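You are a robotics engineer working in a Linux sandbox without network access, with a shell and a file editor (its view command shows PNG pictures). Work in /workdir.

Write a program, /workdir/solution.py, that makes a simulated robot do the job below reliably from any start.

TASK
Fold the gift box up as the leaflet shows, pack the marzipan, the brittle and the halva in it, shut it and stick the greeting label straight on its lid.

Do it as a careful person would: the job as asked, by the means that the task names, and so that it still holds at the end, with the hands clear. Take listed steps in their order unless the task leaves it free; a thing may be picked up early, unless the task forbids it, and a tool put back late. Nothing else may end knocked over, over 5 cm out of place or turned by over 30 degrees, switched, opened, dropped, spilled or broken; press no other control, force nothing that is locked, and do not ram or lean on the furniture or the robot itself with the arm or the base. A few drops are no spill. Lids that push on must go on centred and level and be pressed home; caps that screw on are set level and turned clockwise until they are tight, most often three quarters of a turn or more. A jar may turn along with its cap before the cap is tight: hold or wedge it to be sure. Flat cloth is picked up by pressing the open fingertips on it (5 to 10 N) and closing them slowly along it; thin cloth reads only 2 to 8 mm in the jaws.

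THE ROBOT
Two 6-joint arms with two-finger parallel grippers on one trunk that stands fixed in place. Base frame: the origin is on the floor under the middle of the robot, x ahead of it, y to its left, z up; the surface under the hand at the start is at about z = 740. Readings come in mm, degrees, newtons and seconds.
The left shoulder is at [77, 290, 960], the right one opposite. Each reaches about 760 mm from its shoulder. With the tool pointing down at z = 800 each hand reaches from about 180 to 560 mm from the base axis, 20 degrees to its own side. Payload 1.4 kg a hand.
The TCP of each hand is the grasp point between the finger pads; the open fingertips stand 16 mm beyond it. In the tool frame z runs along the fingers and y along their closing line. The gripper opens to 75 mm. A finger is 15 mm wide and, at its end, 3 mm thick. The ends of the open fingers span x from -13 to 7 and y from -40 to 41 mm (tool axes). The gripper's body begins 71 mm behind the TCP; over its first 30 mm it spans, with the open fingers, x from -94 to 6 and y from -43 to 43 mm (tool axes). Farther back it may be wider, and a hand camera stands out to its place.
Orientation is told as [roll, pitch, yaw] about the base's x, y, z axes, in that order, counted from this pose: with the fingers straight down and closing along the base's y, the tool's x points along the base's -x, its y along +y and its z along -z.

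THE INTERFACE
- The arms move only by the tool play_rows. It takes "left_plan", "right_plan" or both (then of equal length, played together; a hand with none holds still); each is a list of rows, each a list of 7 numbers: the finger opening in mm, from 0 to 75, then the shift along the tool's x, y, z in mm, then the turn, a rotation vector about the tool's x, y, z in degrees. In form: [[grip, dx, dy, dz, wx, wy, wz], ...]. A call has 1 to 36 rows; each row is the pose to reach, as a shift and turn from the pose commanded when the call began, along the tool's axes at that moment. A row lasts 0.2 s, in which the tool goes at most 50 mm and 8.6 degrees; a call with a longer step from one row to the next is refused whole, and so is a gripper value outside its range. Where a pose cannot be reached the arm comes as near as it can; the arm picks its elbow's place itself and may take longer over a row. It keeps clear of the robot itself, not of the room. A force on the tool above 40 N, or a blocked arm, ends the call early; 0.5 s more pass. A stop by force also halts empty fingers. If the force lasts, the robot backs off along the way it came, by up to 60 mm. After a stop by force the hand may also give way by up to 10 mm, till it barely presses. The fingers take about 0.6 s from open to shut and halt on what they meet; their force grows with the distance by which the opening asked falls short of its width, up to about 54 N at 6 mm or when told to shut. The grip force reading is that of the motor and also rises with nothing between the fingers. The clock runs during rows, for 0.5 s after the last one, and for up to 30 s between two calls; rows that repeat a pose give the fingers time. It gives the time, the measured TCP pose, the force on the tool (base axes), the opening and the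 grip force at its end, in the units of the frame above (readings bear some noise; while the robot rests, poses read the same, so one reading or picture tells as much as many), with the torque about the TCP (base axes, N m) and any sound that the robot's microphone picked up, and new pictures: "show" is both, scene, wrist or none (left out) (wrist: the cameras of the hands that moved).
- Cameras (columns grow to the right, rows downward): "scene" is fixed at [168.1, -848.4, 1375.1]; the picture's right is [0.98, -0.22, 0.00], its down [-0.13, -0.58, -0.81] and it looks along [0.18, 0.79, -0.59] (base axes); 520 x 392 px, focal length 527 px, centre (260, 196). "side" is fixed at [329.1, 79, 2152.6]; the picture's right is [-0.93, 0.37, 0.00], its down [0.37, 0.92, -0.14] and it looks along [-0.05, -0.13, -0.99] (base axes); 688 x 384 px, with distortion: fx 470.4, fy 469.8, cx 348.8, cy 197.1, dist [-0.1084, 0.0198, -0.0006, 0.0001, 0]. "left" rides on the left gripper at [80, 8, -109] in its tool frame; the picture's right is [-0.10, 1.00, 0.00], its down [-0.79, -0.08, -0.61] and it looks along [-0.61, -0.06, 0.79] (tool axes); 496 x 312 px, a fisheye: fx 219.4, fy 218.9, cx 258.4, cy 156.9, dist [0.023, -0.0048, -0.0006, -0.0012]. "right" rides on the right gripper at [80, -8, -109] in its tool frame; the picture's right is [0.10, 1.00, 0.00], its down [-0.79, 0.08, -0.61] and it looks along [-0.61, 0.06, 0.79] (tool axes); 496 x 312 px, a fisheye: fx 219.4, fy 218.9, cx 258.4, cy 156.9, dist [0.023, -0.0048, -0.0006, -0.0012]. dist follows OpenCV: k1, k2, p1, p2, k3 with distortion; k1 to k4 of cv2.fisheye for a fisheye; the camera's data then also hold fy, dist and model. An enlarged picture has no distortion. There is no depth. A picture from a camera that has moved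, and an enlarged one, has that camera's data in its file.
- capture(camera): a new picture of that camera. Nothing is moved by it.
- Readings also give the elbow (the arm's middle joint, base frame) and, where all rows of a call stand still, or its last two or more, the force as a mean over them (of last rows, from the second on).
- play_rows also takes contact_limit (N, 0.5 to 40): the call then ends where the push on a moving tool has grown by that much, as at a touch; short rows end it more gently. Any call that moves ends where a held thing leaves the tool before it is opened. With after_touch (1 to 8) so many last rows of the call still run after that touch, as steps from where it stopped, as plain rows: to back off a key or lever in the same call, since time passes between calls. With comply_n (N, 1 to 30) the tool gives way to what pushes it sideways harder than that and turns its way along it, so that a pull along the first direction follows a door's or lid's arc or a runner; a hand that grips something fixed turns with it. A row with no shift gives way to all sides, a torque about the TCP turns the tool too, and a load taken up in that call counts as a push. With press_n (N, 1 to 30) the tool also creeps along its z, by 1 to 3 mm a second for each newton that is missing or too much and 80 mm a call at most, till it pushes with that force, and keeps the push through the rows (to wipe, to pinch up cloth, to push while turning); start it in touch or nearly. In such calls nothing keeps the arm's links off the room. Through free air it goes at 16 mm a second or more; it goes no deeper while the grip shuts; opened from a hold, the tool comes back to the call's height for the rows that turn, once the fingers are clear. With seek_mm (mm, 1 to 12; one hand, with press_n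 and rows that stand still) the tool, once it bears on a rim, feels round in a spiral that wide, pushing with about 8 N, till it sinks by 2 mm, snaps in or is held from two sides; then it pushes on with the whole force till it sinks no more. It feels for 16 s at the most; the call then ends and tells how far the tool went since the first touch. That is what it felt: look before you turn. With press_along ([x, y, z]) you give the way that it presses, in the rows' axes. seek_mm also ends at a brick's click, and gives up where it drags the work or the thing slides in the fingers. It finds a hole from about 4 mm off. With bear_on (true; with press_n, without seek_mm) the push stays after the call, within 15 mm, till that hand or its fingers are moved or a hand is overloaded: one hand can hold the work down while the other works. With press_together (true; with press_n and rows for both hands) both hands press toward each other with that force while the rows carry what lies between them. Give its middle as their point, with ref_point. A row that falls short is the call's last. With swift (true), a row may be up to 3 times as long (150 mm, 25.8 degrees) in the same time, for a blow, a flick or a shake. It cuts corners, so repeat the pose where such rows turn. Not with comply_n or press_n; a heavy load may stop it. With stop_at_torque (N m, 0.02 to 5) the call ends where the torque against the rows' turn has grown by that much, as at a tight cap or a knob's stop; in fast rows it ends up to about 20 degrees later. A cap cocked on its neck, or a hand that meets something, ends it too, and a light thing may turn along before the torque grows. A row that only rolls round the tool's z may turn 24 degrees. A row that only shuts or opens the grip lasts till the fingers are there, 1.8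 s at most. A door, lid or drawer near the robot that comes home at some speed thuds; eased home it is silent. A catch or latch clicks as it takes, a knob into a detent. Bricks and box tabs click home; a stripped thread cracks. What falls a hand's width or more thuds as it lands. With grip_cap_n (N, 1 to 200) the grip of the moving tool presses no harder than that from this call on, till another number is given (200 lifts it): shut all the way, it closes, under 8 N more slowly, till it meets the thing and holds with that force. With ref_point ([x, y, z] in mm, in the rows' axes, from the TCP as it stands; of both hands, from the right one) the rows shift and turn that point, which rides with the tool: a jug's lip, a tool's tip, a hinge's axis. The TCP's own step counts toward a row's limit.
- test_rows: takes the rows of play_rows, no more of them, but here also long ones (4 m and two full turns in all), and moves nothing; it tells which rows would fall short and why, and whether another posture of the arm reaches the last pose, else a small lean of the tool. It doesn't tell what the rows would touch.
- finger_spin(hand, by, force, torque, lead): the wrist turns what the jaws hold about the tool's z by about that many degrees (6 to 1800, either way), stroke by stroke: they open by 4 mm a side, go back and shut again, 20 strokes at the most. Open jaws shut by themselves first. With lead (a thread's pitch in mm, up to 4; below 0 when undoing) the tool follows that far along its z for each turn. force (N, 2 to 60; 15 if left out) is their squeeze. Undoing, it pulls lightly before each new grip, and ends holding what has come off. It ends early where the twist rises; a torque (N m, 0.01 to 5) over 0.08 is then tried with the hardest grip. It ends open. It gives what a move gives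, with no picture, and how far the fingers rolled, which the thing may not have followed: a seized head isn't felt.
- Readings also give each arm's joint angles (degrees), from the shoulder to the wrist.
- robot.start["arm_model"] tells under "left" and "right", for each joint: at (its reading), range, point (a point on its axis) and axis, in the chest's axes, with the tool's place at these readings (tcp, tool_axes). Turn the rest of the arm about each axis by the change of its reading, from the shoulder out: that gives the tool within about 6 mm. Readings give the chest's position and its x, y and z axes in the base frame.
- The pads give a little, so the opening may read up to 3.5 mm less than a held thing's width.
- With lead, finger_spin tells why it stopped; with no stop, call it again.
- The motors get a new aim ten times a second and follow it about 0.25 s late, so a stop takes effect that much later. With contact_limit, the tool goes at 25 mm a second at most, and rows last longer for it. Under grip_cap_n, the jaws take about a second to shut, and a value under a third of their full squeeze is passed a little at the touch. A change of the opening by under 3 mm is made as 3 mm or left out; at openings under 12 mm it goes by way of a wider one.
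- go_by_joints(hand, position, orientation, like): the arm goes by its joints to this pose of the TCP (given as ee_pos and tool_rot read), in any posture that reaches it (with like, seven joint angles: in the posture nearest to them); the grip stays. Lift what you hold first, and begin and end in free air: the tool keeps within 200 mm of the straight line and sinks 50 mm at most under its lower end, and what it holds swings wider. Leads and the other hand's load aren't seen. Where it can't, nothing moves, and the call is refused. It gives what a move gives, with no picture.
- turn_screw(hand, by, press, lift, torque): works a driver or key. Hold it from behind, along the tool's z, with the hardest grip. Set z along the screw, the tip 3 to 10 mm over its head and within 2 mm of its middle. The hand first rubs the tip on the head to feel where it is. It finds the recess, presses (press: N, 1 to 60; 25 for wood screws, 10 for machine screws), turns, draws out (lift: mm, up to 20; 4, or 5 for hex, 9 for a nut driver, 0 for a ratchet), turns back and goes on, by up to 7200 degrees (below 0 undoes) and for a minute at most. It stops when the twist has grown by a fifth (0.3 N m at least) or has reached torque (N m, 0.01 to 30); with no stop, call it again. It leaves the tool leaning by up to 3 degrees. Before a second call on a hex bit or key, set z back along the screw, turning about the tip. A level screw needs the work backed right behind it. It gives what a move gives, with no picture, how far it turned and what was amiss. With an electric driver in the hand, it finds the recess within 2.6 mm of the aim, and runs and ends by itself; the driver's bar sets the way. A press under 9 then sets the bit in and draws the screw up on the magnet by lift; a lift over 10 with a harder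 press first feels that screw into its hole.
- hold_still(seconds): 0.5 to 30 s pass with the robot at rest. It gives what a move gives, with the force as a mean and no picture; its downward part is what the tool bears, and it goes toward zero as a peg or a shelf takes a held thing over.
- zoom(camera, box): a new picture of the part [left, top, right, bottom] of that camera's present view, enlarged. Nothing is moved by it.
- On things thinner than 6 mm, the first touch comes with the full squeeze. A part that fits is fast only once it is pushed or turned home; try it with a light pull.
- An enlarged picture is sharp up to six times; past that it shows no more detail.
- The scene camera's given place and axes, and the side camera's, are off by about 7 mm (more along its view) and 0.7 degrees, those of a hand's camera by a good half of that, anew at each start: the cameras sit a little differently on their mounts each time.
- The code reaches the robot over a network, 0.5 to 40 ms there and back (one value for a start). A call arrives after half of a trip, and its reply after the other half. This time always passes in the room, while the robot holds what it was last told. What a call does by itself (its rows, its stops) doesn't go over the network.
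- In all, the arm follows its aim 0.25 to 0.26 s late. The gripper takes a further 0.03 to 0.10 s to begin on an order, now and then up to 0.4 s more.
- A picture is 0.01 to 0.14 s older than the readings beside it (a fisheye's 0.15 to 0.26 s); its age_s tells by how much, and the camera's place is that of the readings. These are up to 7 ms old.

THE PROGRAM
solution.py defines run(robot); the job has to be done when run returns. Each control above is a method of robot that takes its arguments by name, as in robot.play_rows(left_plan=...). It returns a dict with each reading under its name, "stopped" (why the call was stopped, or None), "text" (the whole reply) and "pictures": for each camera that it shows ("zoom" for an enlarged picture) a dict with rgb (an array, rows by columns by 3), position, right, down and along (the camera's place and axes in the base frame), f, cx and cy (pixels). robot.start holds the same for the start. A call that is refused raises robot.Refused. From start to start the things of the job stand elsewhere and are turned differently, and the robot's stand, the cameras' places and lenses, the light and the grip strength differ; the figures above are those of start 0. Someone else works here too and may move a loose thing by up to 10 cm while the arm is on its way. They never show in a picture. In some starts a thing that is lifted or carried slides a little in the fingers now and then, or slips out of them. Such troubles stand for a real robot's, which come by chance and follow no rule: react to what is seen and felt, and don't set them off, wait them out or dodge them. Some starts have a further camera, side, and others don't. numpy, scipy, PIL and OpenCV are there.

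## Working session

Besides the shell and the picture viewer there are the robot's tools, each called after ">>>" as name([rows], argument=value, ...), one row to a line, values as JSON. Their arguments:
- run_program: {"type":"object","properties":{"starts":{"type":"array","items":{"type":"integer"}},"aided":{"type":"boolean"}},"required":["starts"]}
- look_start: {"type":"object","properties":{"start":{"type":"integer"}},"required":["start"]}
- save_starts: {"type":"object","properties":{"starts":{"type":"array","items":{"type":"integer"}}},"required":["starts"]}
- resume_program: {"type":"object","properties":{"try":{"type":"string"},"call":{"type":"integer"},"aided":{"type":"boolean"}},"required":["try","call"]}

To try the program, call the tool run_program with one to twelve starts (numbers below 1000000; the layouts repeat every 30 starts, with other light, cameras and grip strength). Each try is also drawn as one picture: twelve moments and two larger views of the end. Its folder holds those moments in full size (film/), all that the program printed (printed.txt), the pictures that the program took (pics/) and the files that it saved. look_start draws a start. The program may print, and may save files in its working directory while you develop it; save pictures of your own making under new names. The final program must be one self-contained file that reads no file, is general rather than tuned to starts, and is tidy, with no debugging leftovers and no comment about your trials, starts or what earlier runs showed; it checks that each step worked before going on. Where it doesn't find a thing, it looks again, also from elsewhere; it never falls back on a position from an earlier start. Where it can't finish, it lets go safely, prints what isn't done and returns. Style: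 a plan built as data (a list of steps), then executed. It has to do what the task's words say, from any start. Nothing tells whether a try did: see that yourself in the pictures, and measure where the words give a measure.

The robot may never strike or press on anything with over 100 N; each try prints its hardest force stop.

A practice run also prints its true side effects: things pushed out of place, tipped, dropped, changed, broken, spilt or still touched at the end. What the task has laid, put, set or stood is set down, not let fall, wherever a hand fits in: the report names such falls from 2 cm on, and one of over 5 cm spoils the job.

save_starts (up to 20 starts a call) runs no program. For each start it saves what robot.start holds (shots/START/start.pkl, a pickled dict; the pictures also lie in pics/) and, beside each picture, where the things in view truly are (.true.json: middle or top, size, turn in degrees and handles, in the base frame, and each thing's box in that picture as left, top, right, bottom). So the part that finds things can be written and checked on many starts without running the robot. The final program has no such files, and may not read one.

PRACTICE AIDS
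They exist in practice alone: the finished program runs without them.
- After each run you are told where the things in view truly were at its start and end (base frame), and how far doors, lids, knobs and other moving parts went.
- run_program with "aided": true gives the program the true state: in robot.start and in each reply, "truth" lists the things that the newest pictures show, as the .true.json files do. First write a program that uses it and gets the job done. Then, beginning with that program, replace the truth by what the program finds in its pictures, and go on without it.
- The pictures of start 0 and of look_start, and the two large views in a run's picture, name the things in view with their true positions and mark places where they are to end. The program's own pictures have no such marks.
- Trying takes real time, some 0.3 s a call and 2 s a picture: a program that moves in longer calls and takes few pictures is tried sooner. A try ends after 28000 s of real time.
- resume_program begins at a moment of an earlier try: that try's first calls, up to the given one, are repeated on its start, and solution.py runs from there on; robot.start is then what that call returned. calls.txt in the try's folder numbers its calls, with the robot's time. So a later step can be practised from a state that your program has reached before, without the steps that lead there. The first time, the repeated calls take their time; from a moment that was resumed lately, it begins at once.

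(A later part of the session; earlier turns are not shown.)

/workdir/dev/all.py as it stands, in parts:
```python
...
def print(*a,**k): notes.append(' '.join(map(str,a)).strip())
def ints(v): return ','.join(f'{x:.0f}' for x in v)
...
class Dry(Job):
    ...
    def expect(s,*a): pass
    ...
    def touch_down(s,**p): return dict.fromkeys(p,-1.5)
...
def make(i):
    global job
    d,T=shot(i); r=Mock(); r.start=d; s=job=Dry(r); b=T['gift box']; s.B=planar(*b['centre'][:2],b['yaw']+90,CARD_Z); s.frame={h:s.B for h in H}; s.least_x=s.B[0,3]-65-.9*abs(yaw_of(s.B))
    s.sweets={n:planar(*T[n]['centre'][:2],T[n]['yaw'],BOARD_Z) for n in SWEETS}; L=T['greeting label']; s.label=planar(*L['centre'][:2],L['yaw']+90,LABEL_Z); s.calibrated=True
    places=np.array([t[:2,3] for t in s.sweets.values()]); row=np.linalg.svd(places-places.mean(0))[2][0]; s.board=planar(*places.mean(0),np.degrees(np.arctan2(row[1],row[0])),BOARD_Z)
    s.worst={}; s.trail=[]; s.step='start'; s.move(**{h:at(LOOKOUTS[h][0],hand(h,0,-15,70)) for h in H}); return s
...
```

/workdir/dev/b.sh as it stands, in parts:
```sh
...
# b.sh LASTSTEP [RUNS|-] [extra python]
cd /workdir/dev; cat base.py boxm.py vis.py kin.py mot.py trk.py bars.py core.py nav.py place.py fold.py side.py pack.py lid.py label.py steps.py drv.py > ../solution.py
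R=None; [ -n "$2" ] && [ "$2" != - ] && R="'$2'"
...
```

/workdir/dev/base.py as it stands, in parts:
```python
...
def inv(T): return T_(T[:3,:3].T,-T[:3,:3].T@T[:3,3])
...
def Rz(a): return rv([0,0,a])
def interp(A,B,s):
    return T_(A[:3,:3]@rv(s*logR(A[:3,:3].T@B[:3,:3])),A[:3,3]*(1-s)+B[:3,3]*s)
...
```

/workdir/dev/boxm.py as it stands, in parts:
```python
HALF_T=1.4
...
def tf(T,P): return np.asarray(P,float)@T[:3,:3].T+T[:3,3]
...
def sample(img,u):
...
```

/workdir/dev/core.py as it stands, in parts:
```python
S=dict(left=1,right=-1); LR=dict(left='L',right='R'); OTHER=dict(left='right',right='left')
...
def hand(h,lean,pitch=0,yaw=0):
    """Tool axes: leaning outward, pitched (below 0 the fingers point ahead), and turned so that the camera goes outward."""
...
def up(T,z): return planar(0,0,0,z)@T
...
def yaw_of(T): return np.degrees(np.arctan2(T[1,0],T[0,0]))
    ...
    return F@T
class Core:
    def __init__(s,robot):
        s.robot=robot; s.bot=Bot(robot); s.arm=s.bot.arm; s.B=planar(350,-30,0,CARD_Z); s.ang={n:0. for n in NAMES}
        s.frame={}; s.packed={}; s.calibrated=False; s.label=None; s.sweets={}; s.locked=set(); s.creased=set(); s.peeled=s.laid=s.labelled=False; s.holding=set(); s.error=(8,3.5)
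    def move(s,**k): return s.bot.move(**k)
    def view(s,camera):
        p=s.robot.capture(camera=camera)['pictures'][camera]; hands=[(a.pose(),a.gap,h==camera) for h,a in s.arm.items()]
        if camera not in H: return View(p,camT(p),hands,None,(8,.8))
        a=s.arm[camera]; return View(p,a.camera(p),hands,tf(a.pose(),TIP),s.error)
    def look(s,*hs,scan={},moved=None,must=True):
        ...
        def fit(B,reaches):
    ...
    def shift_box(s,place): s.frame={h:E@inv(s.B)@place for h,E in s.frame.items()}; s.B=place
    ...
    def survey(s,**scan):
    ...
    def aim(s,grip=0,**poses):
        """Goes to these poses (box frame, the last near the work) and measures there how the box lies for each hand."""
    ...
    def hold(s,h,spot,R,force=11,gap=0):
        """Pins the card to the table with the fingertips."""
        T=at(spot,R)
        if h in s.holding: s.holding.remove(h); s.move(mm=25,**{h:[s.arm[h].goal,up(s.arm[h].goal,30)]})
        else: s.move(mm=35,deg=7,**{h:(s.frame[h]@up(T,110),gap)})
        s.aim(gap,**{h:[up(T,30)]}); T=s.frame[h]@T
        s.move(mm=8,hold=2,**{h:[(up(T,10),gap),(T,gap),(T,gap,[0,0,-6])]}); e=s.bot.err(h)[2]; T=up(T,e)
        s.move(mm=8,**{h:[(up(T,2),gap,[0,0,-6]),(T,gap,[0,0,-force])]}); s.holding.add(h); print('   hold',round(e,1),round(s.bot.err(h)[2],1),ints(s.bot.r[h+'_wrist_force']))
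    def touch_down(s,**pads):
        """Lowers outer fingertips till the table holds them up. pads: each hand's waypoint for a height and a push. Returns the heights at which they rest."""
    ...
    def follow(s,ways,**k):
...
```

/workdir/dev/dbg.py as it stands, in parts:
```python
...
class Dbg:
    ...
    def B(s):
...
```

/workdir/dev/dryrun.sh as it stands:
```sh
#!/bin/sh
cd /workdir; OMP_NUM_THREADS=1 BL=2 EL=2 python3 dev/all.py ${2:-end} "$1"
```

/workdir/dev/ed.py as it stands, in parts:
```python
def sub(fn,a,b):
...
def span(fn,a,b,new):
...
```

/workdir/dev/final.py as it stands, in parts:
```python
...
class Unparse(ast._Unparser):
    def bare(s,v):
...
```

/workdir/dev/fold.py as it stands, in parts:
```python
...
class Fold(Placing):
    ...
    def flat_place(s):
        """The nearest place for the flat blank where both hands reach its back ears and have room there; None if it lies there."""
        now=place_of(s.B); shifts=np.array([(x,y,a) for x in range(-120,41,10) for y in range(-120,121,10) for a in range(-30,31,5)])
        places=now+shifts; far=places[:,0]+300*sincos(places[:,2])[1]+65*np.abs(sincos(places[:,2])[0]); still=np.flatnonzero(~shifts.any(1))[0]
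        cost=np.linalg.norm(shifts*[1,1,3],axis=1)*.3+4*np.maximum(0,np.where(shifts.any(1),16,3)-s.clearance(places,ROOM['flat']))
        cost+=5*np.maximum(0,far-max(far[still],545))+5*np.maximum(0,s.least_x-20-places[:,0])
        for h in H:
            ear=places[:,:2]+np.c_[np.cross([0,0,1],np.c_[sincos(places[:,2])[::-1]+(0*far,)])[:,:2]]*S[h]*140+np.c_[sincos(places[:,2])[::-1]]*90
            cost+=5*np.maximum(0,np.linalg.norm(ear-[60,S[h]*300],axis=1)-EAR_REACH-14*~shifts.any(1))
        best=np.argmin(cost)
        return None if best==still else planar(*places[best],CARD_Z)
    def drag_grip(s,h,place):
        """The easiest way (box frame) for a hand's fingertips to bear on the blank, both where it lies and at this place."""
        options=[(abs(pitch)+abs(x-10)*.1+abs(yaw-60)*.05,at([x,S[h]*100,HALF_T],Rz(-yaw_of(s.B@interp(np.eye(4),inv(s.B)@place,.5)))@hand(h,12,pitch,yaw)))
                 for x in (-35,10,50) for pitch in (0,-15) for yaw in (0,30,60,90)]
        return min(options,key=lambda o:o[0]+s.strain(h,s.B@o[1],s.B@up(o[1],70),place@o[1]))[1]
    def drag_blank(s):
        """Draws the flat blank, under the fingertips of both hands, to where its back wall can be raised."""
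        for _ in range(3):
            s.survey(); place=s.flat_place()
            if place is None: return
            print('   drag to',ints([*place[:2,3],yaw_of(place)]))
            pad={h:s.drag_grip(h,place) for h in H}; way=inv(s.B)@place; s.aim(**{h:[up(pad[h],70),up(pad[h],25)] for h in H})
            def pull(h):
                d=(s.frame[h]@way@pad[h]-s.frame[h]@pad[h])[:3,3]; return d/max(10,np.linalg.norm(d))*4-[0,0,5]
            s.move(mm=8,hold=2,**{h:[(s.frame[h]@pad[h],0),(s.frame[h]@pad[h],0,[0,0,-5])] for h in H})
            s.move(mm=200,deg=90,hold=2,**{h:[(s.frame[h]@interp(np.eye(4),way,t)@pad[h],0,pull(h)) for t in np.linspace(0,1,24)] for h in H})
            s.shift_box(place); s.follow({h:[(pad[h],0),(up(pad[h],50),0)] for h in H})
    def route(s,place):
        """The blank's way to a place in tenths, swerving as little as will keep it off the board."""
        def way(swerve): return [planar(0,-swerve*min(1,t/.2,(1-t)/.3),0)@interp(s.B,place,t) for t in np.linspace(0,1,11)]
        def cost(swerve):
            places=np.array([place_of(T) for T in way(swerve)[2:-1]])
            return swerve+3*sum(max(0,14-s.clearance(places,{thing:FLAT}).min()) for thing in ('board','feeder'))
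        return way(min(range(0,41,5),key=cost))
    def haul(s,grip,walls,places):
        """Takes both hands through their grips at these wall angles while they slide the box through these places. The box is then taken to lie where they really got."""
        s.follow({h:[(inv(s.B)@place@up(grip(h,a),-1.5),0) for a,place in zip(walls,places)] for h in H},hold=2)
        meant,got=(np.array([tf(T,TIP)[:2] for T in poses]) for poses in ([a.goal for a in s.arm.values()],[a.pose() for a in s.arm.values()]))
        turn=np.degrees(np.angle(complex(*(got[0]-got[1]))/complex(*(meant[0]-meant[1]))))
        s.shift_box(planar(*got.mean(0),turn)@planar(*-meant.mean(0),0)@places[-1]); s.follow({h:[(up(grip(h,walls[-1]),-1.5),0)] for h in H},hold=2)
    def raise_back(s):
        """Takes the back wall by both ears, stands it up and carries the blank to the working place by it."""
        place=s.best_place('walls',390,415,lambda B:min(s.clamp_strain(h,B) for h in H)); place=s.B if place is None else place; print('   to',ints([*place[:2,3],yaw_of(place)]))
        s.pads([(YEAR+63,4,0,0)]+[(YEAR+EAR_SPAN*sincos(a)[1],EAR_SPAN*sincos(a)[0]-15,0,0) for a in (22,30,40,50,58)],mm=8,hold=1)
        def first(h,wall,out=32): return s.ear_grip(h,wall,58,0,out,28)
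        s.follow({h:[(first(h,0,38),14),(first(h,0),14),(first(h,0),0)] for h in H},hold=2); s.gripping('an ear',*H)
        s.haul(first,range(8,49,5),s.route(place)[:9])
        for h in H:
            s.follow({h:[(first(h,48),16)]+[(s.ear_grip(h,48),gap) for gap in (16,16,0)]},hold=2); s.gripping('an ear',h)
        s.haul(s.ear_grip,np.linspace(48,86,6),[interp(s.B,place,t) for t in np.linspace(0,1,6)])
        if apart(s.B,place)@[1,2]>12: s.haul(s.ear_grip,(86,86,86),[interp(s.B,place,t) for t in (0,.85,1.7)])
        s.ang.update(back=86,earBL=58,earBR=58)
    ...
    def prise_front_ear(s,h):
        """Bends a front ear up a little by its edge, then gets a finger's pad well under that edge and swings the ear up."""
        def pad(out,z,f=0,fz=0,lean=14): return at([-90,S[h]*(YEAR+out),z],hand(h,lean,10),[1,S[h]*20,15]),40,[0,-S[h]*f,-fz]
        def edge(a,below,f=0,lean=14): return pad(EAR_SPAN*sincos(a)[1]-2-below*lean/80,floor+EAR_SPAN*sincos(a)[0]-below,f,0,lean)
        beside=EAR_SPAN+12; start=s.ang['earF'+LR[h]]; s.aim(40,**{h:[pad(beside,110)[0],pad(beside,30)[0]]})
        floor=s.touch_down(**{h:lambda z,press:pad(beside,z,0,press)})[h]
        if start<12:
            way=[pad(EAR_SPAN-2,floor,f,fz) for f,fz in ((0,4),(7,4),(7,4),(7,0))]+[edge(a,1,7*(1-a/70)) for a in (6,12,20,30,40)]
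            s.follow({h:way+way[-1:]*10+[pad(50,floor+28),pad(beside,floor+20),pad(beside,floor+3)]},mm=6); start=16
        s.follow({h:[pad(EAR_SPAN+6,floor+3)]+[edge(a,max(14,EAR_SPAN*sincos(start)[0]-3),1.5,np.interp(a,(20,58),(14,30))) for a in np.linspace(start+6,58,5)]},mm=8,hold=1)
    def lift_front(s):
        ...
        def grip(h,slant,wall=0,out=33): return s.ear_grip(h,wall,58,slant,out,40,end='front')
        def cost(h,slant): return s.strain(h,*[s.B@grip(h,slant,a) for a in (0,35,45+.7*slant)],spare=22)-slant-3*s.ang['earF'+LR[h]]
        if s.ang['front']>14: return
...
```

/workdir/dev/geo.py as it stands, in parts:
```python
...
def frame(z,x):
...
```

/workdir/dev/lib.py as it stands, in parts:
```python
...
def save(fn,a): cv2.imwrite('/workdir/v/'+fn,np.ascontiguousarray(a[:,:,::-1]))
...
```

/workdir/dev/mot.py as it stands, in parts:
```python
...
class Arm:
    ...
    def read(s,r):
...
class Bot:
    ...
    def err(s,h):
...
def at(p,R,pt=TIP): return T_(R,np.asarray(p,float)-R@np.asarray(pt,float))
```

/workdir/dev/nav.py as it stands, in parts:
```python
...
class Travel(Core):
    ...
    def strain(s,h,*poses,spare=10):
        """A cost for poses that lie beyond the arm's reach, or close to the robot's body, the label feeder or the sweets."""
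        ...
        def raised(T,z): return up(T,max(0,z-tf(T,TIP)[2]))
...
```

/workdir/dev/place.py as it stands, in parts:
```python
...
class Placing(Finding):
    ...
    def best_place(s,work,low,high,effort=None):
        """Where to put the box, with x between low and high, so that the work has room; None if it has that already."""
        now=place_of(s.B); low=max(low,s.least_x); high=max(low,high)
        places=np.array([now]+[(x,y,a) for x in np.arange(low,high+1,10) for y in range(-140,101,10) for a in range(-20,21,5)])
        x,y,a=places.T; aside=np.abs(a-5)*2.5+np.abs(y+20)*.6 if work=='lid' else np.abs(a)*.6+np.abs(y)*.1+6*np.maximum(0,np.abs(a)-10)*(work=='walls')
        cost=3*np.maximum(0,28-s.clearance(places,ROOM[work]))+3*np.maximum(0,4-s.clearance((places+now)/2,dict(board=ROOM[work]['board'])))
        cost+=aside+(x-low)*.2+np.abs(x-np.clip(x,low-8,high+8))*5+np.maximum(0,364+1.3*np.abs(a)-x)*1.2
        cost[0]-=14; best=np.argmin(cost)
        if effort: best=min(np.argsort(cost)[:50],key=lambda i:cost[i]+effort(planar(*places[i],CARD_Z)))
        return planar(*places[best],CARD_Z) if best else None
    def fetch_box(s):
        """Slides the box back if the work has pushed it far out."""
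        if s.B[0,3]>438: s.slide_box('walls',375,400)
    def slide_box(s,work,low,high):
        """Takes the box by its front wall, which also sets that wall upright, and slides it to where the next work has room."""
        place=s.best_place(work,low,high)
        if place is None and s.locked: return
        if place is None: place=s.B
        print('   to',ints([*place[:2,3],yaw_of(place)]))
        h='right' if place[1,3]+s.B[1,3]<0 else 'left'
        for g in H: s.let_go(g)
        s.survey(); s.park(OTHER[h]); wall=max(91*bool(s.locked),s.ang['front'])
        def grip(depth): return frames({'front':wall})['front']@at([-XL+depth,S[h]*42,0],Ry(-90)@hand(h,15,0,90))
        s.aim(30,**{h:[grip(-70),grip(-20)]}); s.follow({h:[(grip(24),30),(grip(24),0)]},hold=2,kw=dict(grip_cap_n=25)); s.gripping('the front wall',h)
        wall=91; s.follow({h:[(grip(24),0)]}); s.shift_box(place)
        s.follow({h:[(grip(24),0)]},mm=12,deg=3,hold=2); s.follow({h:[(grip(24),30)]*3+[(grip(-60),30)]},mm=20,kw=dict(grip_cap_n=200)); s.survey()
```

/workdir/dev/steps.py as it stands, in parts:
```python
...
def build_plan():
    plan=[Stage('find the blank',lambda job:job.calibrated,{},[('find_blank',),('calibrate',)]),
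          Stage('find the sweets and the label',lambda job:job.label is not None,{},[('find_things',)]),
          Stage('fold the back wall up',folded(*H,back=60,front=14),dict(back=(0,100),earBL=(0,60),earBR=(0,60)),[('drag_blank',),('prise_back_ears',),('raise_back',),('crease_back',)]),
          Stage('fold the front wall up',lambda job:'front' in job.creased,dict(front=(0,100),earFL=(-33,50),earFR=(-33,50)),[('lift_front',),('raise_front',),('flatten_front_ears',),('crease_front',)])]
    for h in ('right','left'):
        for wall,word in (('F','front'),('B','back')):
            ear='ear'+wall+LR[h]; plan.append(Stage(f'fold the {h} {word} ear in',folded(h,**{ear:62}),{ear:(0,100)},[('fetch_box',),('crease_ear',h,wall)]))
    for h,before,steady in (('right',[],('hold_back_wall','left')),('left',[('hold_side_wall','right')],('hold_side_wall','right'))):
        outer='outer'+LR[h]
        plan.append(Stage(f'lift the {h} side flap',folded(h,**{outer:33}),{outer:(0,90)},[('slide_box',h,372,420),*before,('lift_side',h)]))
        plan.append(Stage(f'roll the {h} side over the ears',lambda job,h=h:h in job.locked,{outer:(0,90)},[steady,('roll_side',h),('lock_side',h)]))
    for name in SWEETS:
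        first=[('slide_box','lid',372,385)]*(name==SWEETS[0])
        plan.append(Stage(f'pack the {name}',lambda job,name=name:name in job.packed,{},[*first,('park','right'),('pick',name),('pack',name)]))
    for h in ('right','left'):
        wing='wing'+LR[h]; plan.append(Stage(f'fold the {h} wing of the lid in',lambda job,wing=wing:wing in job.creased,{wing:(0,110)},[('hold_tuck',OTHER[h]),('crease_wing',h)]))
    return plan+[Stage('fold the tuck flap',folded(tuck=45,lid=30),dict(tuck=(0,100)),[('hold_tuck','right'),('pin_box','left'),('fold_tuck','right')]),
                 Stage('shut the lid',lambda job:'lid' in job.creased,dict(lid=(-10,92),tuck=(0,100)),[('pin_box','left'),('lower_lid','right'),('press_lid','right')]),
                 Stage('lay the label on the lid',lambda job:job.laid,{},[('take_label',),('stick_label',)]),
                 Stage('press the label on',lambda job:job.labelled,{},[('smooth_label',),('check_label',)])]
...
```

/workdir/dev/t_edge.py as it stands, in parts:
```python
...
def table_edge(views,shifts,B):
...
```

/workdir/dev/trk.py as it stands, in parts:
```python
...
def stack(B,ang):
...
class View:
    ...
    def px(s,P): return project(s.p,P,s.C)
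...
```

View /workdir/v/a.png

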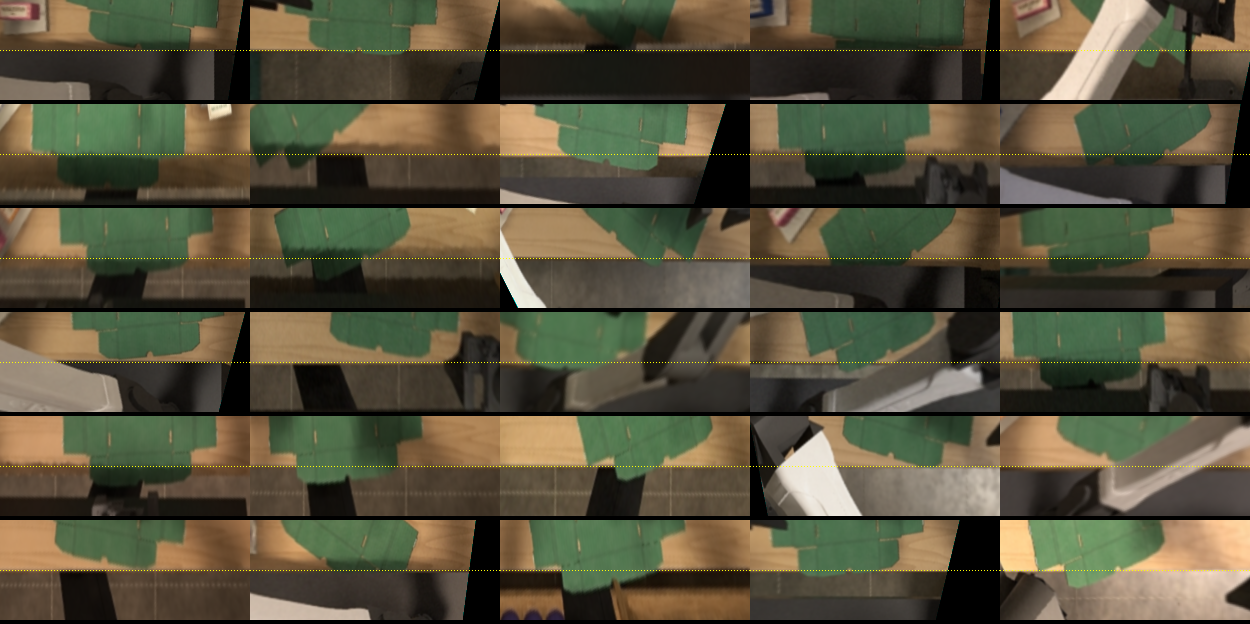

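```bash
cd /workdir; python3 - <<'E'
exec(open('/workdir/dev/ed.py').read())
sub('core.py','class Core:\n','''def table_edge(fit):
    """The x of the table's near edge: the line before the blank's base across which the colour changes most in all views."""
    xs=fit.B[0,3]-np.arange(50,260,2.); P=np.stack(np.broadcast_arrays(xs[:,None],fit.B[1,3]+np.arange(-360,361,6.),TABLE),-1); total=count=0
    for v,E in zip(fit.views,fit.shifts):
        u=v.px(tf(E,P)); colour=np.log(sample(v.smooth,u)+10); bare=(sample(v.free,u)>.99)&(sample(v.green,u)<.08); use=bare[:-4]&bare[4:]
        change=np.linalg.norm(colour[:-4]-colour[4:],axis=-1); total+=np.where(use,np.minimum(change,.6),0).sum(1); count+=use.sum(1)
    return xs[2+np.argmax(total/(count+30))]
class Core:
''')
sub('core.py','s.least_x=s.B[0,3]-65-.9*abs(yaw_of(s.B))',"s.edge=table_edge(f); print('   edge',round(s.edge))")
sub('core.py',"e=s.bot.err(h)[2]; T=up(T,e)\n","e=s.bot.err(h)[2]; T=up(T,e)\n        s.expect(e>-14,'the card gives way under the fingers')\n")
sub('all.py','s.least_x=s.B[0,3]-65-.9*abs(yaw_of(s.B))','s.edge={12:312,21:312,23:308,29:312,1:260,4:260}.get(i,min(212,s.B[0,3]-80))')
sub('place.py','low=max(low,s.least_x)','low=max(low,s.edge+70)')
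span('place.py','    def fetch_box(s):','    def slide_box(s,','''    def fetch_box(s,work):
        """Slides the box back if the work has pushed it far out, or near the robot or the table's edge."""
        if not max(335,s.edge+48)<s.B[0,3]<438: s.slide_box(work,375,400)
''')
sub('fold.py','np.maximum(0,s.least_x-20-places[:,0])','np.maximum(0,s.edge+55-places[:,0])')
span('fold.py','    def drag_grip(s,h,place):','    def route(s,place):','''    def drag_grip(s,h,place):
        """The easiest way (box frame) for a hand's fingertips to bear on the blank, both where it lies and at this place."""
        spots,yaws=((-35,10,50),(0,30,60,90)) if s.ang['back']<20 else ((-15,),(60,90))
        options=[(abs(pitch)+abs(x-10)*.1+abs(yaw-60)*.05,at([x,S[h]*100,HALF_T],Rz(-yaw_of(s.B@interp(np.eye(4),inv(s.B)@place,.5)))@hand(h,12,pitch,yaw)))
                 for x in spots for pitch in (0,-15) for yaw in yaws]
        return min(options,key=lambda o:o[0]+s.strain(h,s.B@o[1],s.B@up(o[1],70),place@o[1]))[1]
    def drag(s,place):
        """Draws the blank to this place under the fingertips of both hands."""
        print('   drag to',ints([*place[:2,3],yaw_of(place)]))
        pad={h:s.drag_grip(h,place) for h in H}; way=inv(s.B)@place; s.aim(**{h:[up(pad[h],70),up(pad[h],25)] for h in H})
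        def pull(h):
            d=(s.frame[h]@way@pad[h]-s.frame[h]@pad[h])[:3,3]; return d/max(10,np.linalg.norm(d))*4-[0,0,5]
        s.move(mm=8,hold=2,**{h:[(s.frame[h]@pad[h],0),(s.frame[h]@pad[h],0,[0,0,-5])] for h in H})
        s.move(mm=200,deg=90,hold=2,**{h:[(s.frame[h]@interp(np.eye(4),way,t)@pad[h],0,pull(h)) for t in np.linspace(0,1,24)] for h in H})
        s.shift_box(place); s.follow({h:[(pad[h],0),(up(pad[h],50),0)] for h in H})
    def drag_blank(s):
        """Brings the flat blank to where its back wall can be raised."""
        for _ in range(3):
            s.survey(); place=s.flat_place()
            if place is None: return
            s.drag(place)
    def wall_place(s,effort=None):
        """Where the walls can be folded, with the table under the front one; None if the blank lies there."""
        return s.best_place('walls',max(390,s.edge+105),415,effort)
    def back_blank(s):
        """Pushes the blank back if raising its back wall has brought it too near the robot or the table's edge."""
        for _ in range(3):
            if s.ang['front']>14 or s.B[0,3]>max(362,s.edge+94) or (place:=s.wall_place()) is None: return
            s.drag(place); s.survey()
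        s.expect(s.B[0,3]>s.edge+90,"the front wall hangs over the table's edge")
''')
sub('fold.py',"place=s.best_place('walls',390,415,lambda B:","place=s.wall_place(lambda B:")
sub('fold.py',"floor=s.touch_down(**{h:lambda z,press:pad(beside,z,0,press)})[h]","floor=max(-7,s.touch_down(**{h:lambda z,press:pad(beside,z,0,press)})[h])")
sub('fold.py',"spare=22)-slant-3*s.ang['earF'+LR[h]]","spare=22)-slant-3*s.ang['earF'+LR[h]]+max(0,s.edge-tf(s.B,[-95,S[h]*165,0])[0])")
sub('steps.py',"[('lift_front',),","[('back_blank',),('lift_front',),")
sub('steps.py',"[('fetch_box',),","[('fetch_box','walls'),")
sub('steps.py',"[('hold_tuck',OTHER[h]),('crease_wing',h)]","[('fetch_box','lid'),('hold_tuck',OTHER[h]),('crease_wing',h)]")
E
grep -n "least_x" dev/*.py | grep -v t_edge | cut -c1-100; (time dev/dryrun.sh "[12,21,23,29,1,4]") 2>&1 | cut -c1-420; ls runs/198_start97/pics | grep png | tail -42 | tr '\n' ' '
```

```text
12 462,-98,-29 D392,-58,1 >417,-70,0 >left >left 10 >left >left >417,-70,0 >382,-20,5 tight way left -2 | drag_blank:le4 fold_tuckr:rq155 stick_label:rq160
21 409,16,4 >417,-10,0 >left >left 10 >left >left >417,-10,-0 >382,-20,5 | crease_earrB:rF1 fold_tuckr:rq155 stick_label:rq160
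23 450,-157,-11 D390,-107,9 >413,-90,0 >left >right 10 >right >right >413,-90,-0 >378,-20,5 | fold_tuckr:rq156
29 428,-21,17 D398,-21,7 >417,-20,0 >left >left 10 >left >left >417,-20,0 >382,-20,5 | fold_tuckr:rq155 stick_label:rq160
1 379,-35,-3 >400,0,-5 >left >left 10 >left >left >400,0,-5 >372,0,0 >372,-20,5 | fold_tuckr:rq157 stick_label:rq161
4 397,-82,-30 D317,-122,-5 >410,-100,-5 >left >left 10 >left >left >392,-140,-10 >412,-140,10 >372,-40,5 | raise_back:rF14 crease_earrB:rF0 lift_sidel:lS9 fold_tuckr:rq160 stick_label:rq165

real	1m37.171s
user	3m1.851s
sys	0m0.395s
378_right.png 382_right.png 386_right.png 391_left.png 395_left.png 397_left.png 402_left.png 404_left.png 408_left.png 410_left.png 412_left.png 423_right.png 436_left.png 437_right.png 440_right.png 442_right.png 444_right.png 454_left.png 455_left.png 456_zoom.png 457_left.png 458_right.png 463_left.png 464_right.png 468_right.png 470_right.png 472_right.png 482_left.png 483_left.png 484_zoom.png 485_left.png 486_right.png 491_left.png 492_right.png 495_right.png 497_right.png 499_right.png 510_left.png 511_left.png 522_left.png 523_right.png 524_left.png 
```

```bash
cd /workdir; python3 - <<'E'
from PIL import Image
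R='/workdir/runs/198_start97/pics/'
ns=['444_right','472_right','499_right','455_left','483_left','511_left']
o=Image.new('RGB',(520*3,460+330))
for i,n in enumerate(ns):
    m=Image.open(R+n+'.png').convert('RGB')
    if i<3: m=m.crop((170,70,344,223)).resize((520,458),Image.LANCZOS)
    o.paste(m,(i%3*520,i//3*462))
o.save('/workdir/v/a.png')
E
sed -n 385,400p runs/198_start97/calls.txt; sed -n 438,452p runs/198_start97/calls.txt
```

```text
385 915.4 s capture
386 925.1 s play_rows
387 929.4 s play_rows
388 929.4 s capture
389 931.3 s play_rows
390 931.3 s capture
391 934.0 s play_rows
392 934.1 s capture
393 935.7 s play_rows
394 936.7 s hold_still
395 937.8 s hold_still
396 939.3 s hold_still
397 942.8 s play_rows
398 942.9 s test_rows
399 946.2 s play_rows
400 949.2 s play_rows
438 1002.8 s capture
439 1002.8 s capture
440 1004.1 s play_rows
441 1008.3 s play_rows
442 1008.3 s capture
443 1010.3 s play_rows
444 1010.3 s capture
445 1013.0 s play_rows
446 1013.0 s capture
447 1014.6 s play_rows
448 1015.6 s hold_still
449 1016.6 s hold_still
450 1018.1 s hold_still
451 1021.7 s play_rows
452 1021.7 s test_rows
```

View /workdir/v/a.png

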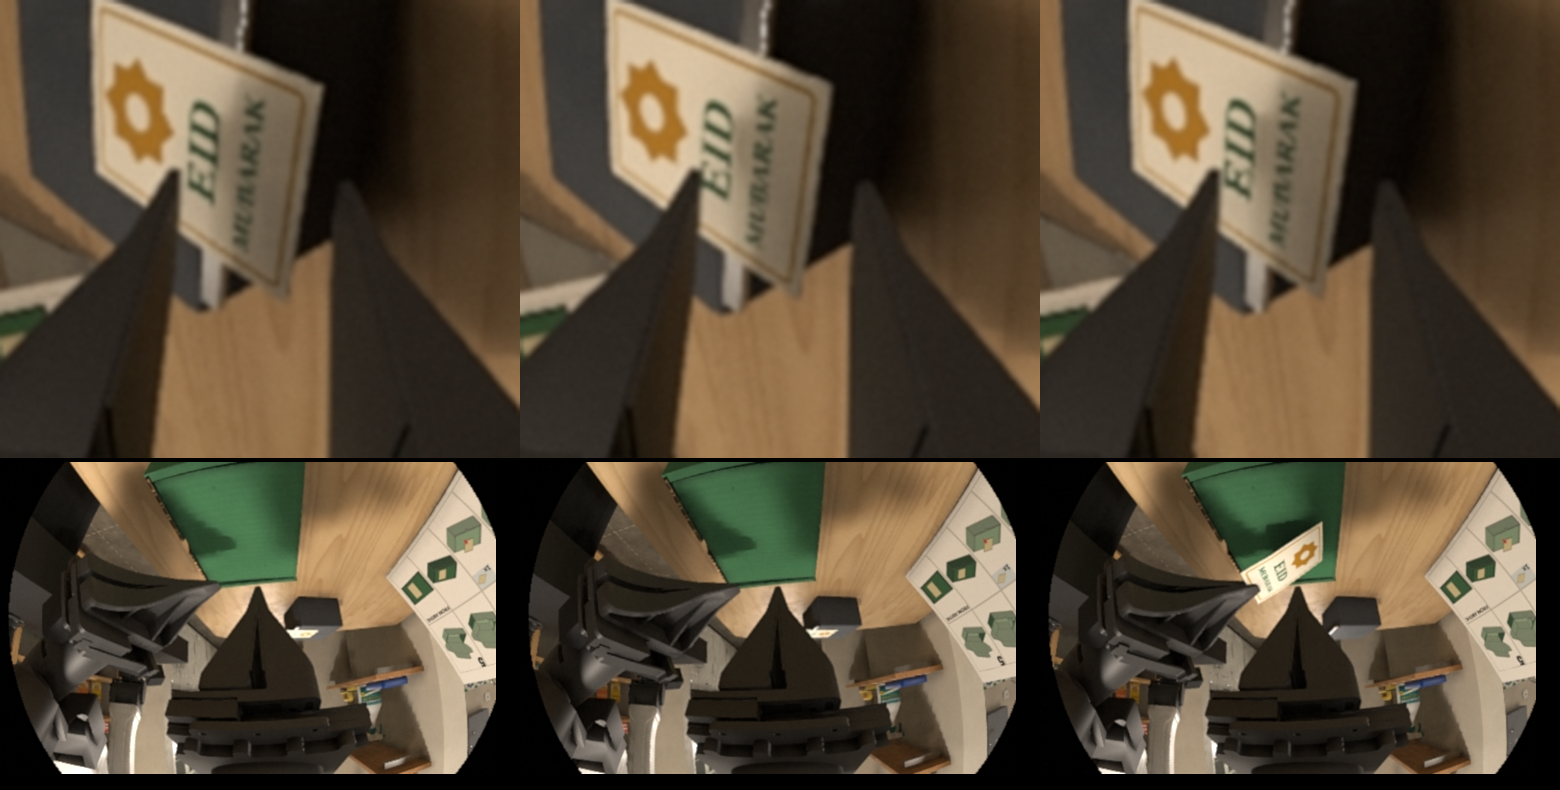

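```bash
cd /workdir; cat > solution.py <<'E'
from PIL import Image
def run(robot):
    def shot(n):
        r=robot.zoom(camera='right',box=[180,80,340,200]); Image.fromarray(r['pictures']['zoom']['rgb']).save(f'z{n}.png')
    r=robot.start; print(r['right_finger_gap'],r['right_grip_force'],r['right_wrist_force']); shot(0)
    for k in range(5):
        r=robot.play_rows(right_plan=[[0,0,0,-3,0,0,0]]*2); print(r['right_finger_gap'],r['right_grip_force'],r['right_wrist_force'],r['stopped']); shot(k+1)
E
```

```text
(no output)
```

>>> resume_program(try="198_start97", call=396, aided=true)

```text
start 97: the program ran to its end; ended at 945 s after 11 calls; force stops 0; side effects: eid label is still touched; picture: runs/199_start97/film.png
truly, at the start (base frame, mm): gift box middle [317.0, -31.0, 741.0], turned -97.0 degrees; marzipan middle [570.0, 432.0, 757.0], turned 165.0 degrees; gift box inside top [321.0, -31.0, 743.0], turned -97.0 degrees; brittle middle [555.0, 351.0, 756.0], turned 169.0 degrees; halva middle [539.0, 271.0, 757.0], turned 173.0 degrees; greeting label middle [469.0, -362.0, 815.0], turned -106.0 degrees; gift box right outer wall middle [301.0, -160.0, 741.0], turned to 0.0 degrees (shut 90.0, open 0.0); gift box back wall middle [410.0, -43.0, 741.0], turned to -0.0 degrees (shut 90.0, open 0.0); gift box right back ear middle [393.0, -164.0, 741.0], turned to 0.0 degrees (shut 90.0, open 0.0); gift box front wall middle [225.0, -19.0, 741.0], turned to 0.0 degrees (shut 90.0, open 0.0); gift box right wall top middle [296.0, -194.0, 741.0], turned to 0.0 degrees (shut 90.0, open 0.0); gift box right front ear middle [211.0, -140.0, 741.0], turned to -0.0 degrees (shut 90.0, open 0.0); gift box right inner wall middle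 [292.0, -228.0, 741.0], turned to 0.0 degrees (shut 90.0, open 0.0); gift box left outer wall middle [334.0, 98.0, 741.0], turned to 0.0 degrees (shut 90.0, open 0.0); gift box lid middle [500.0, -55.0, 741.0], turned to -0.0 degrees (shut 90.0, open 0.0); gift box right lid wing middle [487.0, -164.0, 741.0], turned to 0.0 degrees (shut 90.0, open 0.0)
truly, at the end (base frame, mm): gift box middle [387.0, -20.0, 741.0], turned -89.0 degrees; marzipan middle [391.0, 36.0, 752.0], turned 177.0 degrees; gift box inside top [391.0, -20.0, 743.0], turned -89.0 degrees; brittle middle [387.0, -78.0, 751.0], turned 179.0 degrees; halva middle [385.0, -15.0, 752.0], turned -180.0 degrees; greeting label middle [476.0, -364.0, 830.0], turned -106.0 degrees; label feeder middle [508.0, -373.0, 777.0], turned -106.0 degrees; gift box left wall top middle [386.0, 75.0, 805.0], turned to 89.7 degrees (shut 90.0, open 0.0); gift box left outer wall middle [386.0, 79.0, 773.0], turned to 89.6 degrees (shut 90.0, open 0.0); gift box left front ear middle [352.0, 75.0, 772.0], turned to 89.5 degrees (shut 90.0, open 0.0); gift box left inner wall middle [386.0, 72.0, 774.0], turned to 89.7 degrees (shut 90.0, open 0.0); gift box left lid wing middle [386.0, 64.0, 779.0], turned to 97.9 degrees (shut 90.0, open 0.0); gift box left back ear middle [420.0, 76.0, 771.0], turned to 89.6 degrees (shut 90.0, open 0.0); gift box right wall top middle [388.0, -115.0, 805.0], turned to 86.2 degrees (shut 90.0, open 0.0); gift box right outer wall middle [388.0, -118.0, 773.0], turned to 89.6 degrees (shut 90.0, open 0.0); gift box right back ear middle [422.0, -115.0, 771.0], turned to 89.6 degrees (shut 90.0, open 0.0)
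truly, parts that move: gift box right outer wall turns from 90 (shut) to 0 (open) degrees: 0 at the start, -0.2 to 90.4 on the way, 89.6 at the end; gift box back wall turns from 90 (shut) to 0 (open) degrees: -0 at the start, -0 to 138.4 on the way, 91.2 at the end; gift box right back ear turns from 90 (shut) to 0 (open) degrees: 0 at the start, -3.6 to 147.2 on the way, 89.6 at the end; gift box front wall turns from 90 (shut) to 0 (open) degrees: 0 at the start, 0 to 150.2 on the way, 89.2 at the end; gift box right wall top turns from 90 (shut) to 0 (open) degrees: 0 at the start, 0 to 97.4 on the way, 86.2 at the end; gift box right front ear turns from 90 (shut) to 0 (open) degrees: -0 at the start, -41.7 to 150.9 on the way, 89.5 at the end; gift box right inner wall turns from 90 (shut) to 0 (open) degrees: 0 at the start, -0.7 to 109.9 on the way, 93.1 at the end; gift box left outer wall turns from 90 (shut) to 0 (open) degrees: 0 at the start, 0 to 90.4 on the way, 89.6 at the end
0.0 41.9 [1.6, -0.3, -2.5]
0.0 40.9 [1.9, 0.1, -5.0] None
0.0 40.6 [3.5, 0.0, -3.0] None
0.0 41.7 [4.5, -0.2, -4.8] None
0.0 41.1 [4.7, -0.9, -3.2] None
0.0 41.6 [5.5, 0.2, -2.9] None
```

```bash
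cd /workdir; python3 - <<'E'
from PIL import Image
R='/workdir/runs/199_start97/'
o=Image.new('RGB',(520*3,390*2))
for i in range(6):
    m=Image.open(R+f'z{i}.png').convert('RGB'); m.thumbnail((520,390)); o.paste(m,(i%3*520,i//3*390))
o.save('/workdir/v/a.png')
E
```

```text
(no output)
```

View /workdir/v/a.png

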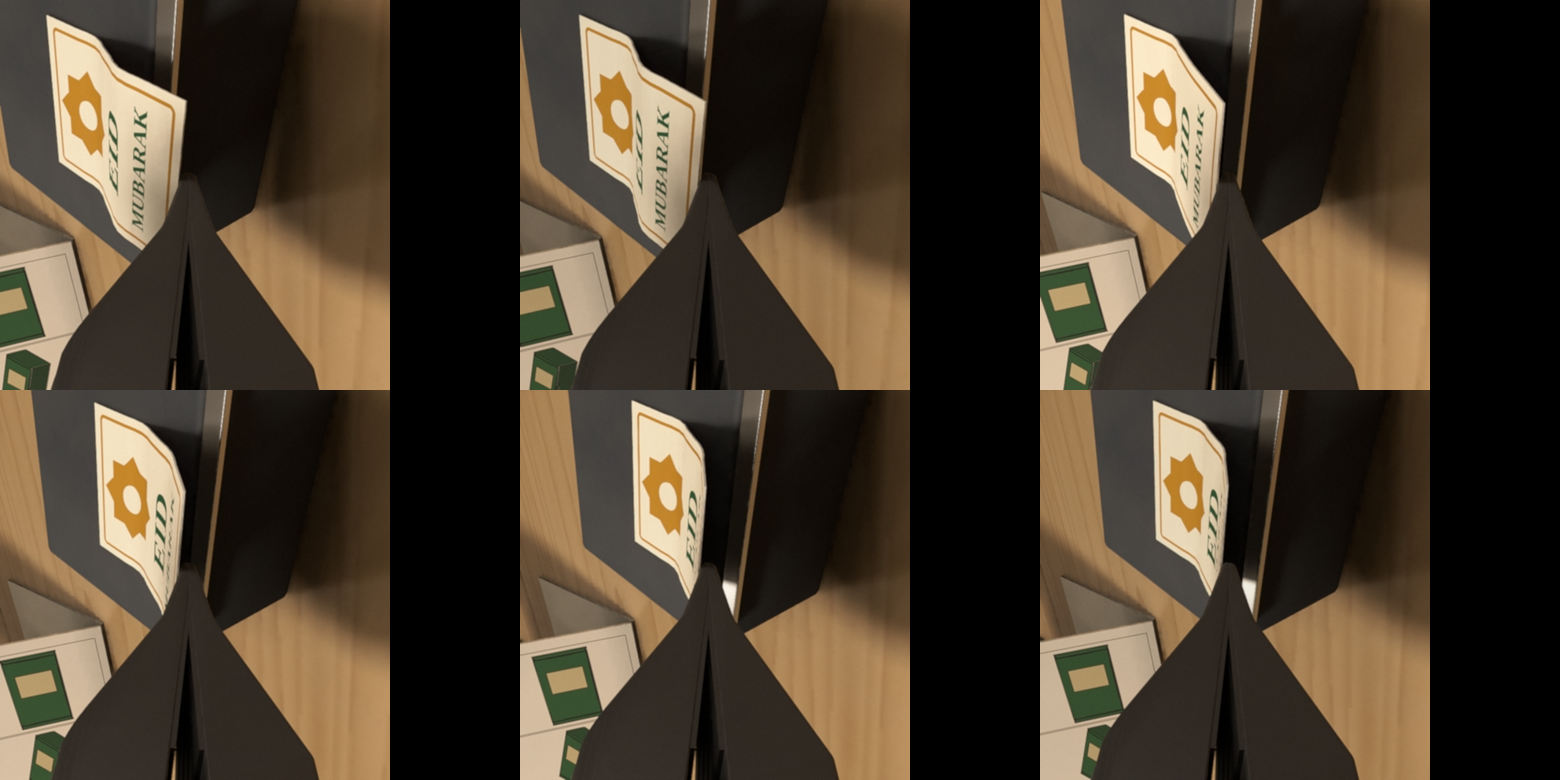

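```bash
cd /workdir; cat > dev/t_peel.py <<'E'
from PIL import Image
import numpy as np
from scipy.spatial.transform import Rotation as Ro
def run(robot):
    def shot(n):
        r=robot.zoom(camera='right',box=[150,40,370,230]); Image.fromarray(r['pictures']['zoom']['rgb']).save(f'z{n}.png')
    r=robot.start; R=Ro.from_euler('xyz',r['right_tool_rot'],degrees=True).as_matrix()@np.diag([-1,1,-1]); L=Ro.from_euler('z',YAW,degrees=True).as_matrix(); at=np.zeros(3)
    for k,(x,z) in enumerate(PATH):
        to=np.array([x,0,z]); d=R.T@L@(to-at); at=to; n=int(np.linalg.norm(d)/8)+1
        r=robot.play_rows(right_plan=[[0,*(d*(i+1)/n),0,0,0] for i in range(n)]); print(x,z,r['right_finger_gap'],r['right_wrist_force'],r['stopped']); shot(k)
E
(cat dev/t_peel.py; echo "YAW=-16; PATH=[(-6,8),(-12,14),(-18,20),(-25,25),(-35,50),(-45,75)]") > solution.py
cat > dev/zz.py <<'E'
import sys,glob
from PIL import Image
fs=[f for r in sys.argv[1:] for f in sorted(glob.glob(f'/workdir/runs/{r}*/z*.png'))]
o=Image.new('RGB',(260*6,260*((len(fs)+5)//6)))
for i,f in enumerate(fs):
    m=Image.open(f).convert('RGB'); m.thumbnail((260,260)); o.paste(m,(i%6*260,i//6*260))
o.save('/workdir/v/a.png')
E
```

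```text
(no output)
```

>>> resume_program(try="198_start97", call=396, aided=true)

```text
start 97: the program ran to its end; ended at 946 s after 12 calls; force stops 0; side effects: none; picture: runs/200_start97/film.png
truly, at the start (base frame, mm): gift box middle [317.0, -31.0, 741.0], turned -97.0 degrees; marzipan middle [570.0, 432.0, 757.0], turned 165.0 degrees; gift box inside top [321.0, -31.0, 743.0], turned -97.0 degrees; brittle middle [555.0, 351.0, 756.0], turned 169.0 degrees; halva middle [539.0, 271.0, 757.0], turned 173.0 degrees; greeting label middle [469.0, -362.0, 815.0], turned -106.0 degrees; gift box right outer wall middle [301.0, -160.0, 741.0], turned to 0.0 degrees (shut 90.0, open 0.0); gift box back wall middle [410.0, -43.0, 741.0], turned to -0.0 degrees (shut 90.0, open 0.0); gift box right back ear middle [393.0, -164.0, 741.0], turned to 0.0 degrees (shut 90.0, open 0.0); gift box front wall middle [225.0, -19.0, 741.0], turned to 0.0 degrees (shut 90.0, open 0.0); gift box right wall top middle [296.0, -194.0, 741.0], turned to 0.0 degrees (shut 90.0, open 0.0); gift box right front ear middle [211.0, -140.0, 741.0], turned to -0.0 degrees (shut 90.0, open 0.0); gift box right inner wall middle [292.0, -228.0, 741.0], turned to 0.0 degrees (shut 90.0, open 0.0); gift box left outer wall middle [334.0, 98.0, 741.0], turned to 0.0 degrees (shut 90.0, open 0.0); gift box lid middle [500.0, -55.0, 741.0], turned to -0.0 degrees (shut 90.0, open 0.0); gift box right lid wing middle [487.0, -164.0, 741.0], turned to 0.0 degrees (shut 90.0, open 0.0)
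truly, at the end (base frame, mm): gift box middle [387.0, -20.0, 741.0], turned -89.0 degrees; greeting label middle [472.0, -363.0, 815.0], turned -106.0 degrees; label feeder middle [508.0, -373.0, 777.0], turned -106.0 degrees; gift box left wall top middle [386.0, 75.0, 805.0], turned to 89.7 degrees (shut 90.0, open 0.0); gift box left outer wall middle [386.0, 79.0, 773.0], turned to 89.6 degrees (shut 90.0, open 0.0); gift box left inner wall middle [386.0, 72.0, 774.0], turned to 89.7 degrees (shut 90.0, open 0.0); gift box right wall top middle [388.0, -115.0, 805.0], turned to 86.2 degrees (shut 90.0, open 0.0); gift box right outer wall middle [388.0, -118.0, 773.0], turned to 89.6 degrees (shut 90.0, open 0.0); gift box right inner wall middle [388.0, -111.0, 774.0], turned to 93.1 degrees (shut 90.0, open 0.0); gift box lid middle [388.0, -20.0, 802.0], turned to 91.0 degrees (shut 90.0, open 0.0); gift box front wall middle [325.0, -21.0, 773.0], turned to 89.2 degrees (shut 90.0, open 0.0); sweets board middle [555.0, 350.0, 744.0], turned 169.0 degrees
truly, parts that move: gift box right outer wall turns from 90 (shut) to 0 (open) degrees: 0 at the start, 0 to 89.6 on the way, 89.6 at the end; gift box back wall turns from 90 (shut) to 0 (open) degrees: -0 at the start, -0 to -0 on the way, -0 at the end; gift box right back ear turns from 90 (shut) to 0 (open) degrees: 0 at the start, 0 to 0 on the way, 0 at the end; gift box front wall turns from 90 (shut) to 0 (open) degrees: 0 at the start, 0 to 89.2 on the way, 89.2 at the end; gift box right wall top turns from 90 (shut) to 0 (open) degrees: 0 at the start, 0 to 86.2 on the way, 86.2 at the end; gift box right front ear turns from 90 (shut) to 0 (open) degrees: -0 at the start, -0 to -0 on the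 way, -0 at the end; gift box right inner wall turns from 90 (shut) to 0 (open) degrees: 0 at the start, 0 to 93.1 on the way, 93.1 at the end; gift box left outer wall turns from 90 (shut) to 0 (open) degrees: 0 at the start, 0 to 89.6 on the way, 89.6 at the end
-6 8 0.0 [3.3, -0.5, -3.9] None
-12 14 0.0 [5.9, -1.0, -2.3] None
-18 20 0.0 [5.8, -0.4, -2.9] None
-25 25 0.0 [5.2, -1.2, -2.4] None
-35 50 0.0 [3.1, -1.4, -3.1] None
-45 75 0.0 [-0.9, -2.3, -3.7] None
```

```bash
cd /workdir; (cat dev/t_peel.py; echo "YAW=-16; PATH=[(0,12),(4,25),(9,38),(10,50),(0,65),(-30,80)]") > solution.py
```

```text
(no output)
```

>>> resume_program(try="198_start97", call=396, aided=true)

```text
start 97: the program ran to its end; ended at 947 s after 12 calls; force stops 0; side effects: none; picture: runs/201_start97/film.png
truly, at the start (base frame, mm): gift box middle [317.0, -31.0, 741.0], turned -97.0 degrees; marzipan middle [570.0, 432.0, 757.0], turned 165.0 degrees; gift box inside top [321.0, -31.0, 743.0], turned -97.0 degrees; brittle middle [555.0, 351.0, 756.0], turned 169.0 degrees; halva middle [539.0, 271.0, 757.0], turned 173.0 degrees; greeting label middle [469.0, -362.0, 815.0], turned -106.0 degrees; gift box right outer wall middle [301.0, -160.0, 741.0], turned to 0.0 degrees (shut 90.0, open 0.0); gift box back wall middle [410.0, -43.0, 741.0], turned to -0.0 degrees (shut 90.0, open 0.0); gift box right back ear middle [393.0, -164.0, 741.0], turned to 0.0 degrees (shut 90.0, open 0.0); gift box front wall middle [225.0, -19.0, 741.0], turned to 0.0 degrees (shut 90.0, open 0.0); gift box right wall top middle [296.0, -194.0, 741.0], turned to 0.0 degrees (shut 90.0, open 0.0); gift box right front ear middle [211.0, -140.0, 741.0], turned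 to -0.0 degrees (shut 90.0, open 0.0); gift box right inner wall middle [292.0, -228.0, 741.0], turned to 0.0 degrees (shut 90.0, open 0.0); gift box left outer wall middle [334.0, 98.0, 741.0], turned to 0.0 degrees (shut 90.0, open 0.0); gift box lid middle [500.0, -55.0, 741.0], turned to -0.0 degrees (shut 90.0, open 0.0); gift box right lid wing middle [487.0, -164.0, 741.0], turned to 0.0 degrees (shut 90.0, open 0.0)
truly, at the end (base frame, mm): gift box middle [387.0, -20.0, 741.0], turned -89.0 degrees; greeting label middle [472.0, -363.0, 815.0], turned -106.0 degrees; label feeder middle [508.0, -373.0, 777.0], turned -106.0 degrees; gift box left wall top middle [386.0, 75.0, 805.0], turned to 89.7 degrees (shut 90.0, open 0.0); gift box left outer wall middle [386.0, 79.0, 773.0], turned to 89.6 degrees (shut 90.0, open 0.0); gift box left inner wall middle [386.0, 72.0, 774.0], turned to 89.7 degrees (shut 90.0, open 0.0); gift box right wall top middle [388.0, -115.0, 805.0], turned to 86.2 degrees (shut 90.0, open 0.0); gift box right outer wall middle [388.0, -118.0, 773.0], turned to 89.6 degrees (shut 90.0, open 0.0); gift box right inner wall middle [388.0, -111.0, 774.0], turned to 93.1 degrees (shut 90.0, open 0.0); gift box lid middle [388.0, -20.0, 802.0], turned to 91.0 degrees (shut 90.0, open 0.0); gift box front wall middle [325.0, -21.0, 773.0], turned to 89.2 degrees (shut 90.0, open 0.0); gift box tuck flap middle [328.0, -21.0, 772.0], turned to 88.6 degrees (shut 90.0, open 0.0); sweets board middle [555.0, 350.0, 744.0], turned 169.0 degrees
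truly, parts that move: gift box right outer wall turns from 90 (shut) to 0 (open) degrees: 0 at the start, 0 to 89.6 on the way, 89.6 at the end; gift box back wall turns from 90 (shut) to 0 (open) degrees: -0 at the start, -0 to -0 on the way, -0 at the end; gift box right back ear turns from 90 (shut) to 0 (open) degrees: 0 at the start, 0 to 0 on the way, 0 at the end; gift box front wall turns from 90 (shut) to 0 (open) degrees: 0 at the start, 0 to 89.2 on the way, 89.2 at the end; gift box right wall top turns from 90 (shut) to 0 (open) degrees: 0 at the start, 0 to 86.2 on the way, 86.2 at the end; gift box right front ear turns from 90 (shut) to 0 (open) degrees: -0 at the start, -0 to -0 on the way, -0 at the end; gift box right inner wall turns from 90 (shut) to 0 (open) degrees: 0 at the start, 0 to 93.1 on the way, 93.1 at the end; gift box left outer wall turns from 90 (shut) to 0 (open) degrees: 0 at the start, 0 to 89.6 on the way, 89.6 at the end
0 12 0.0 [-1.3, -0.2, -5.2] None
4 25 0.0 [0.4, 1.0, -4.0] None
9 38 0.0 [0.2, 1.7, -4.7] None
10 50 0.0 [-0.9, 1.1, -4.4] None
0 65 0.0 [0.0, -0.7, -3.6] None
-30 80 0.0 [4.7, -0.3, -0.4] None
```

```bash
cd /workdir; python3 dev/zz.py 200_ 201_
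```

```text
(no output)
```

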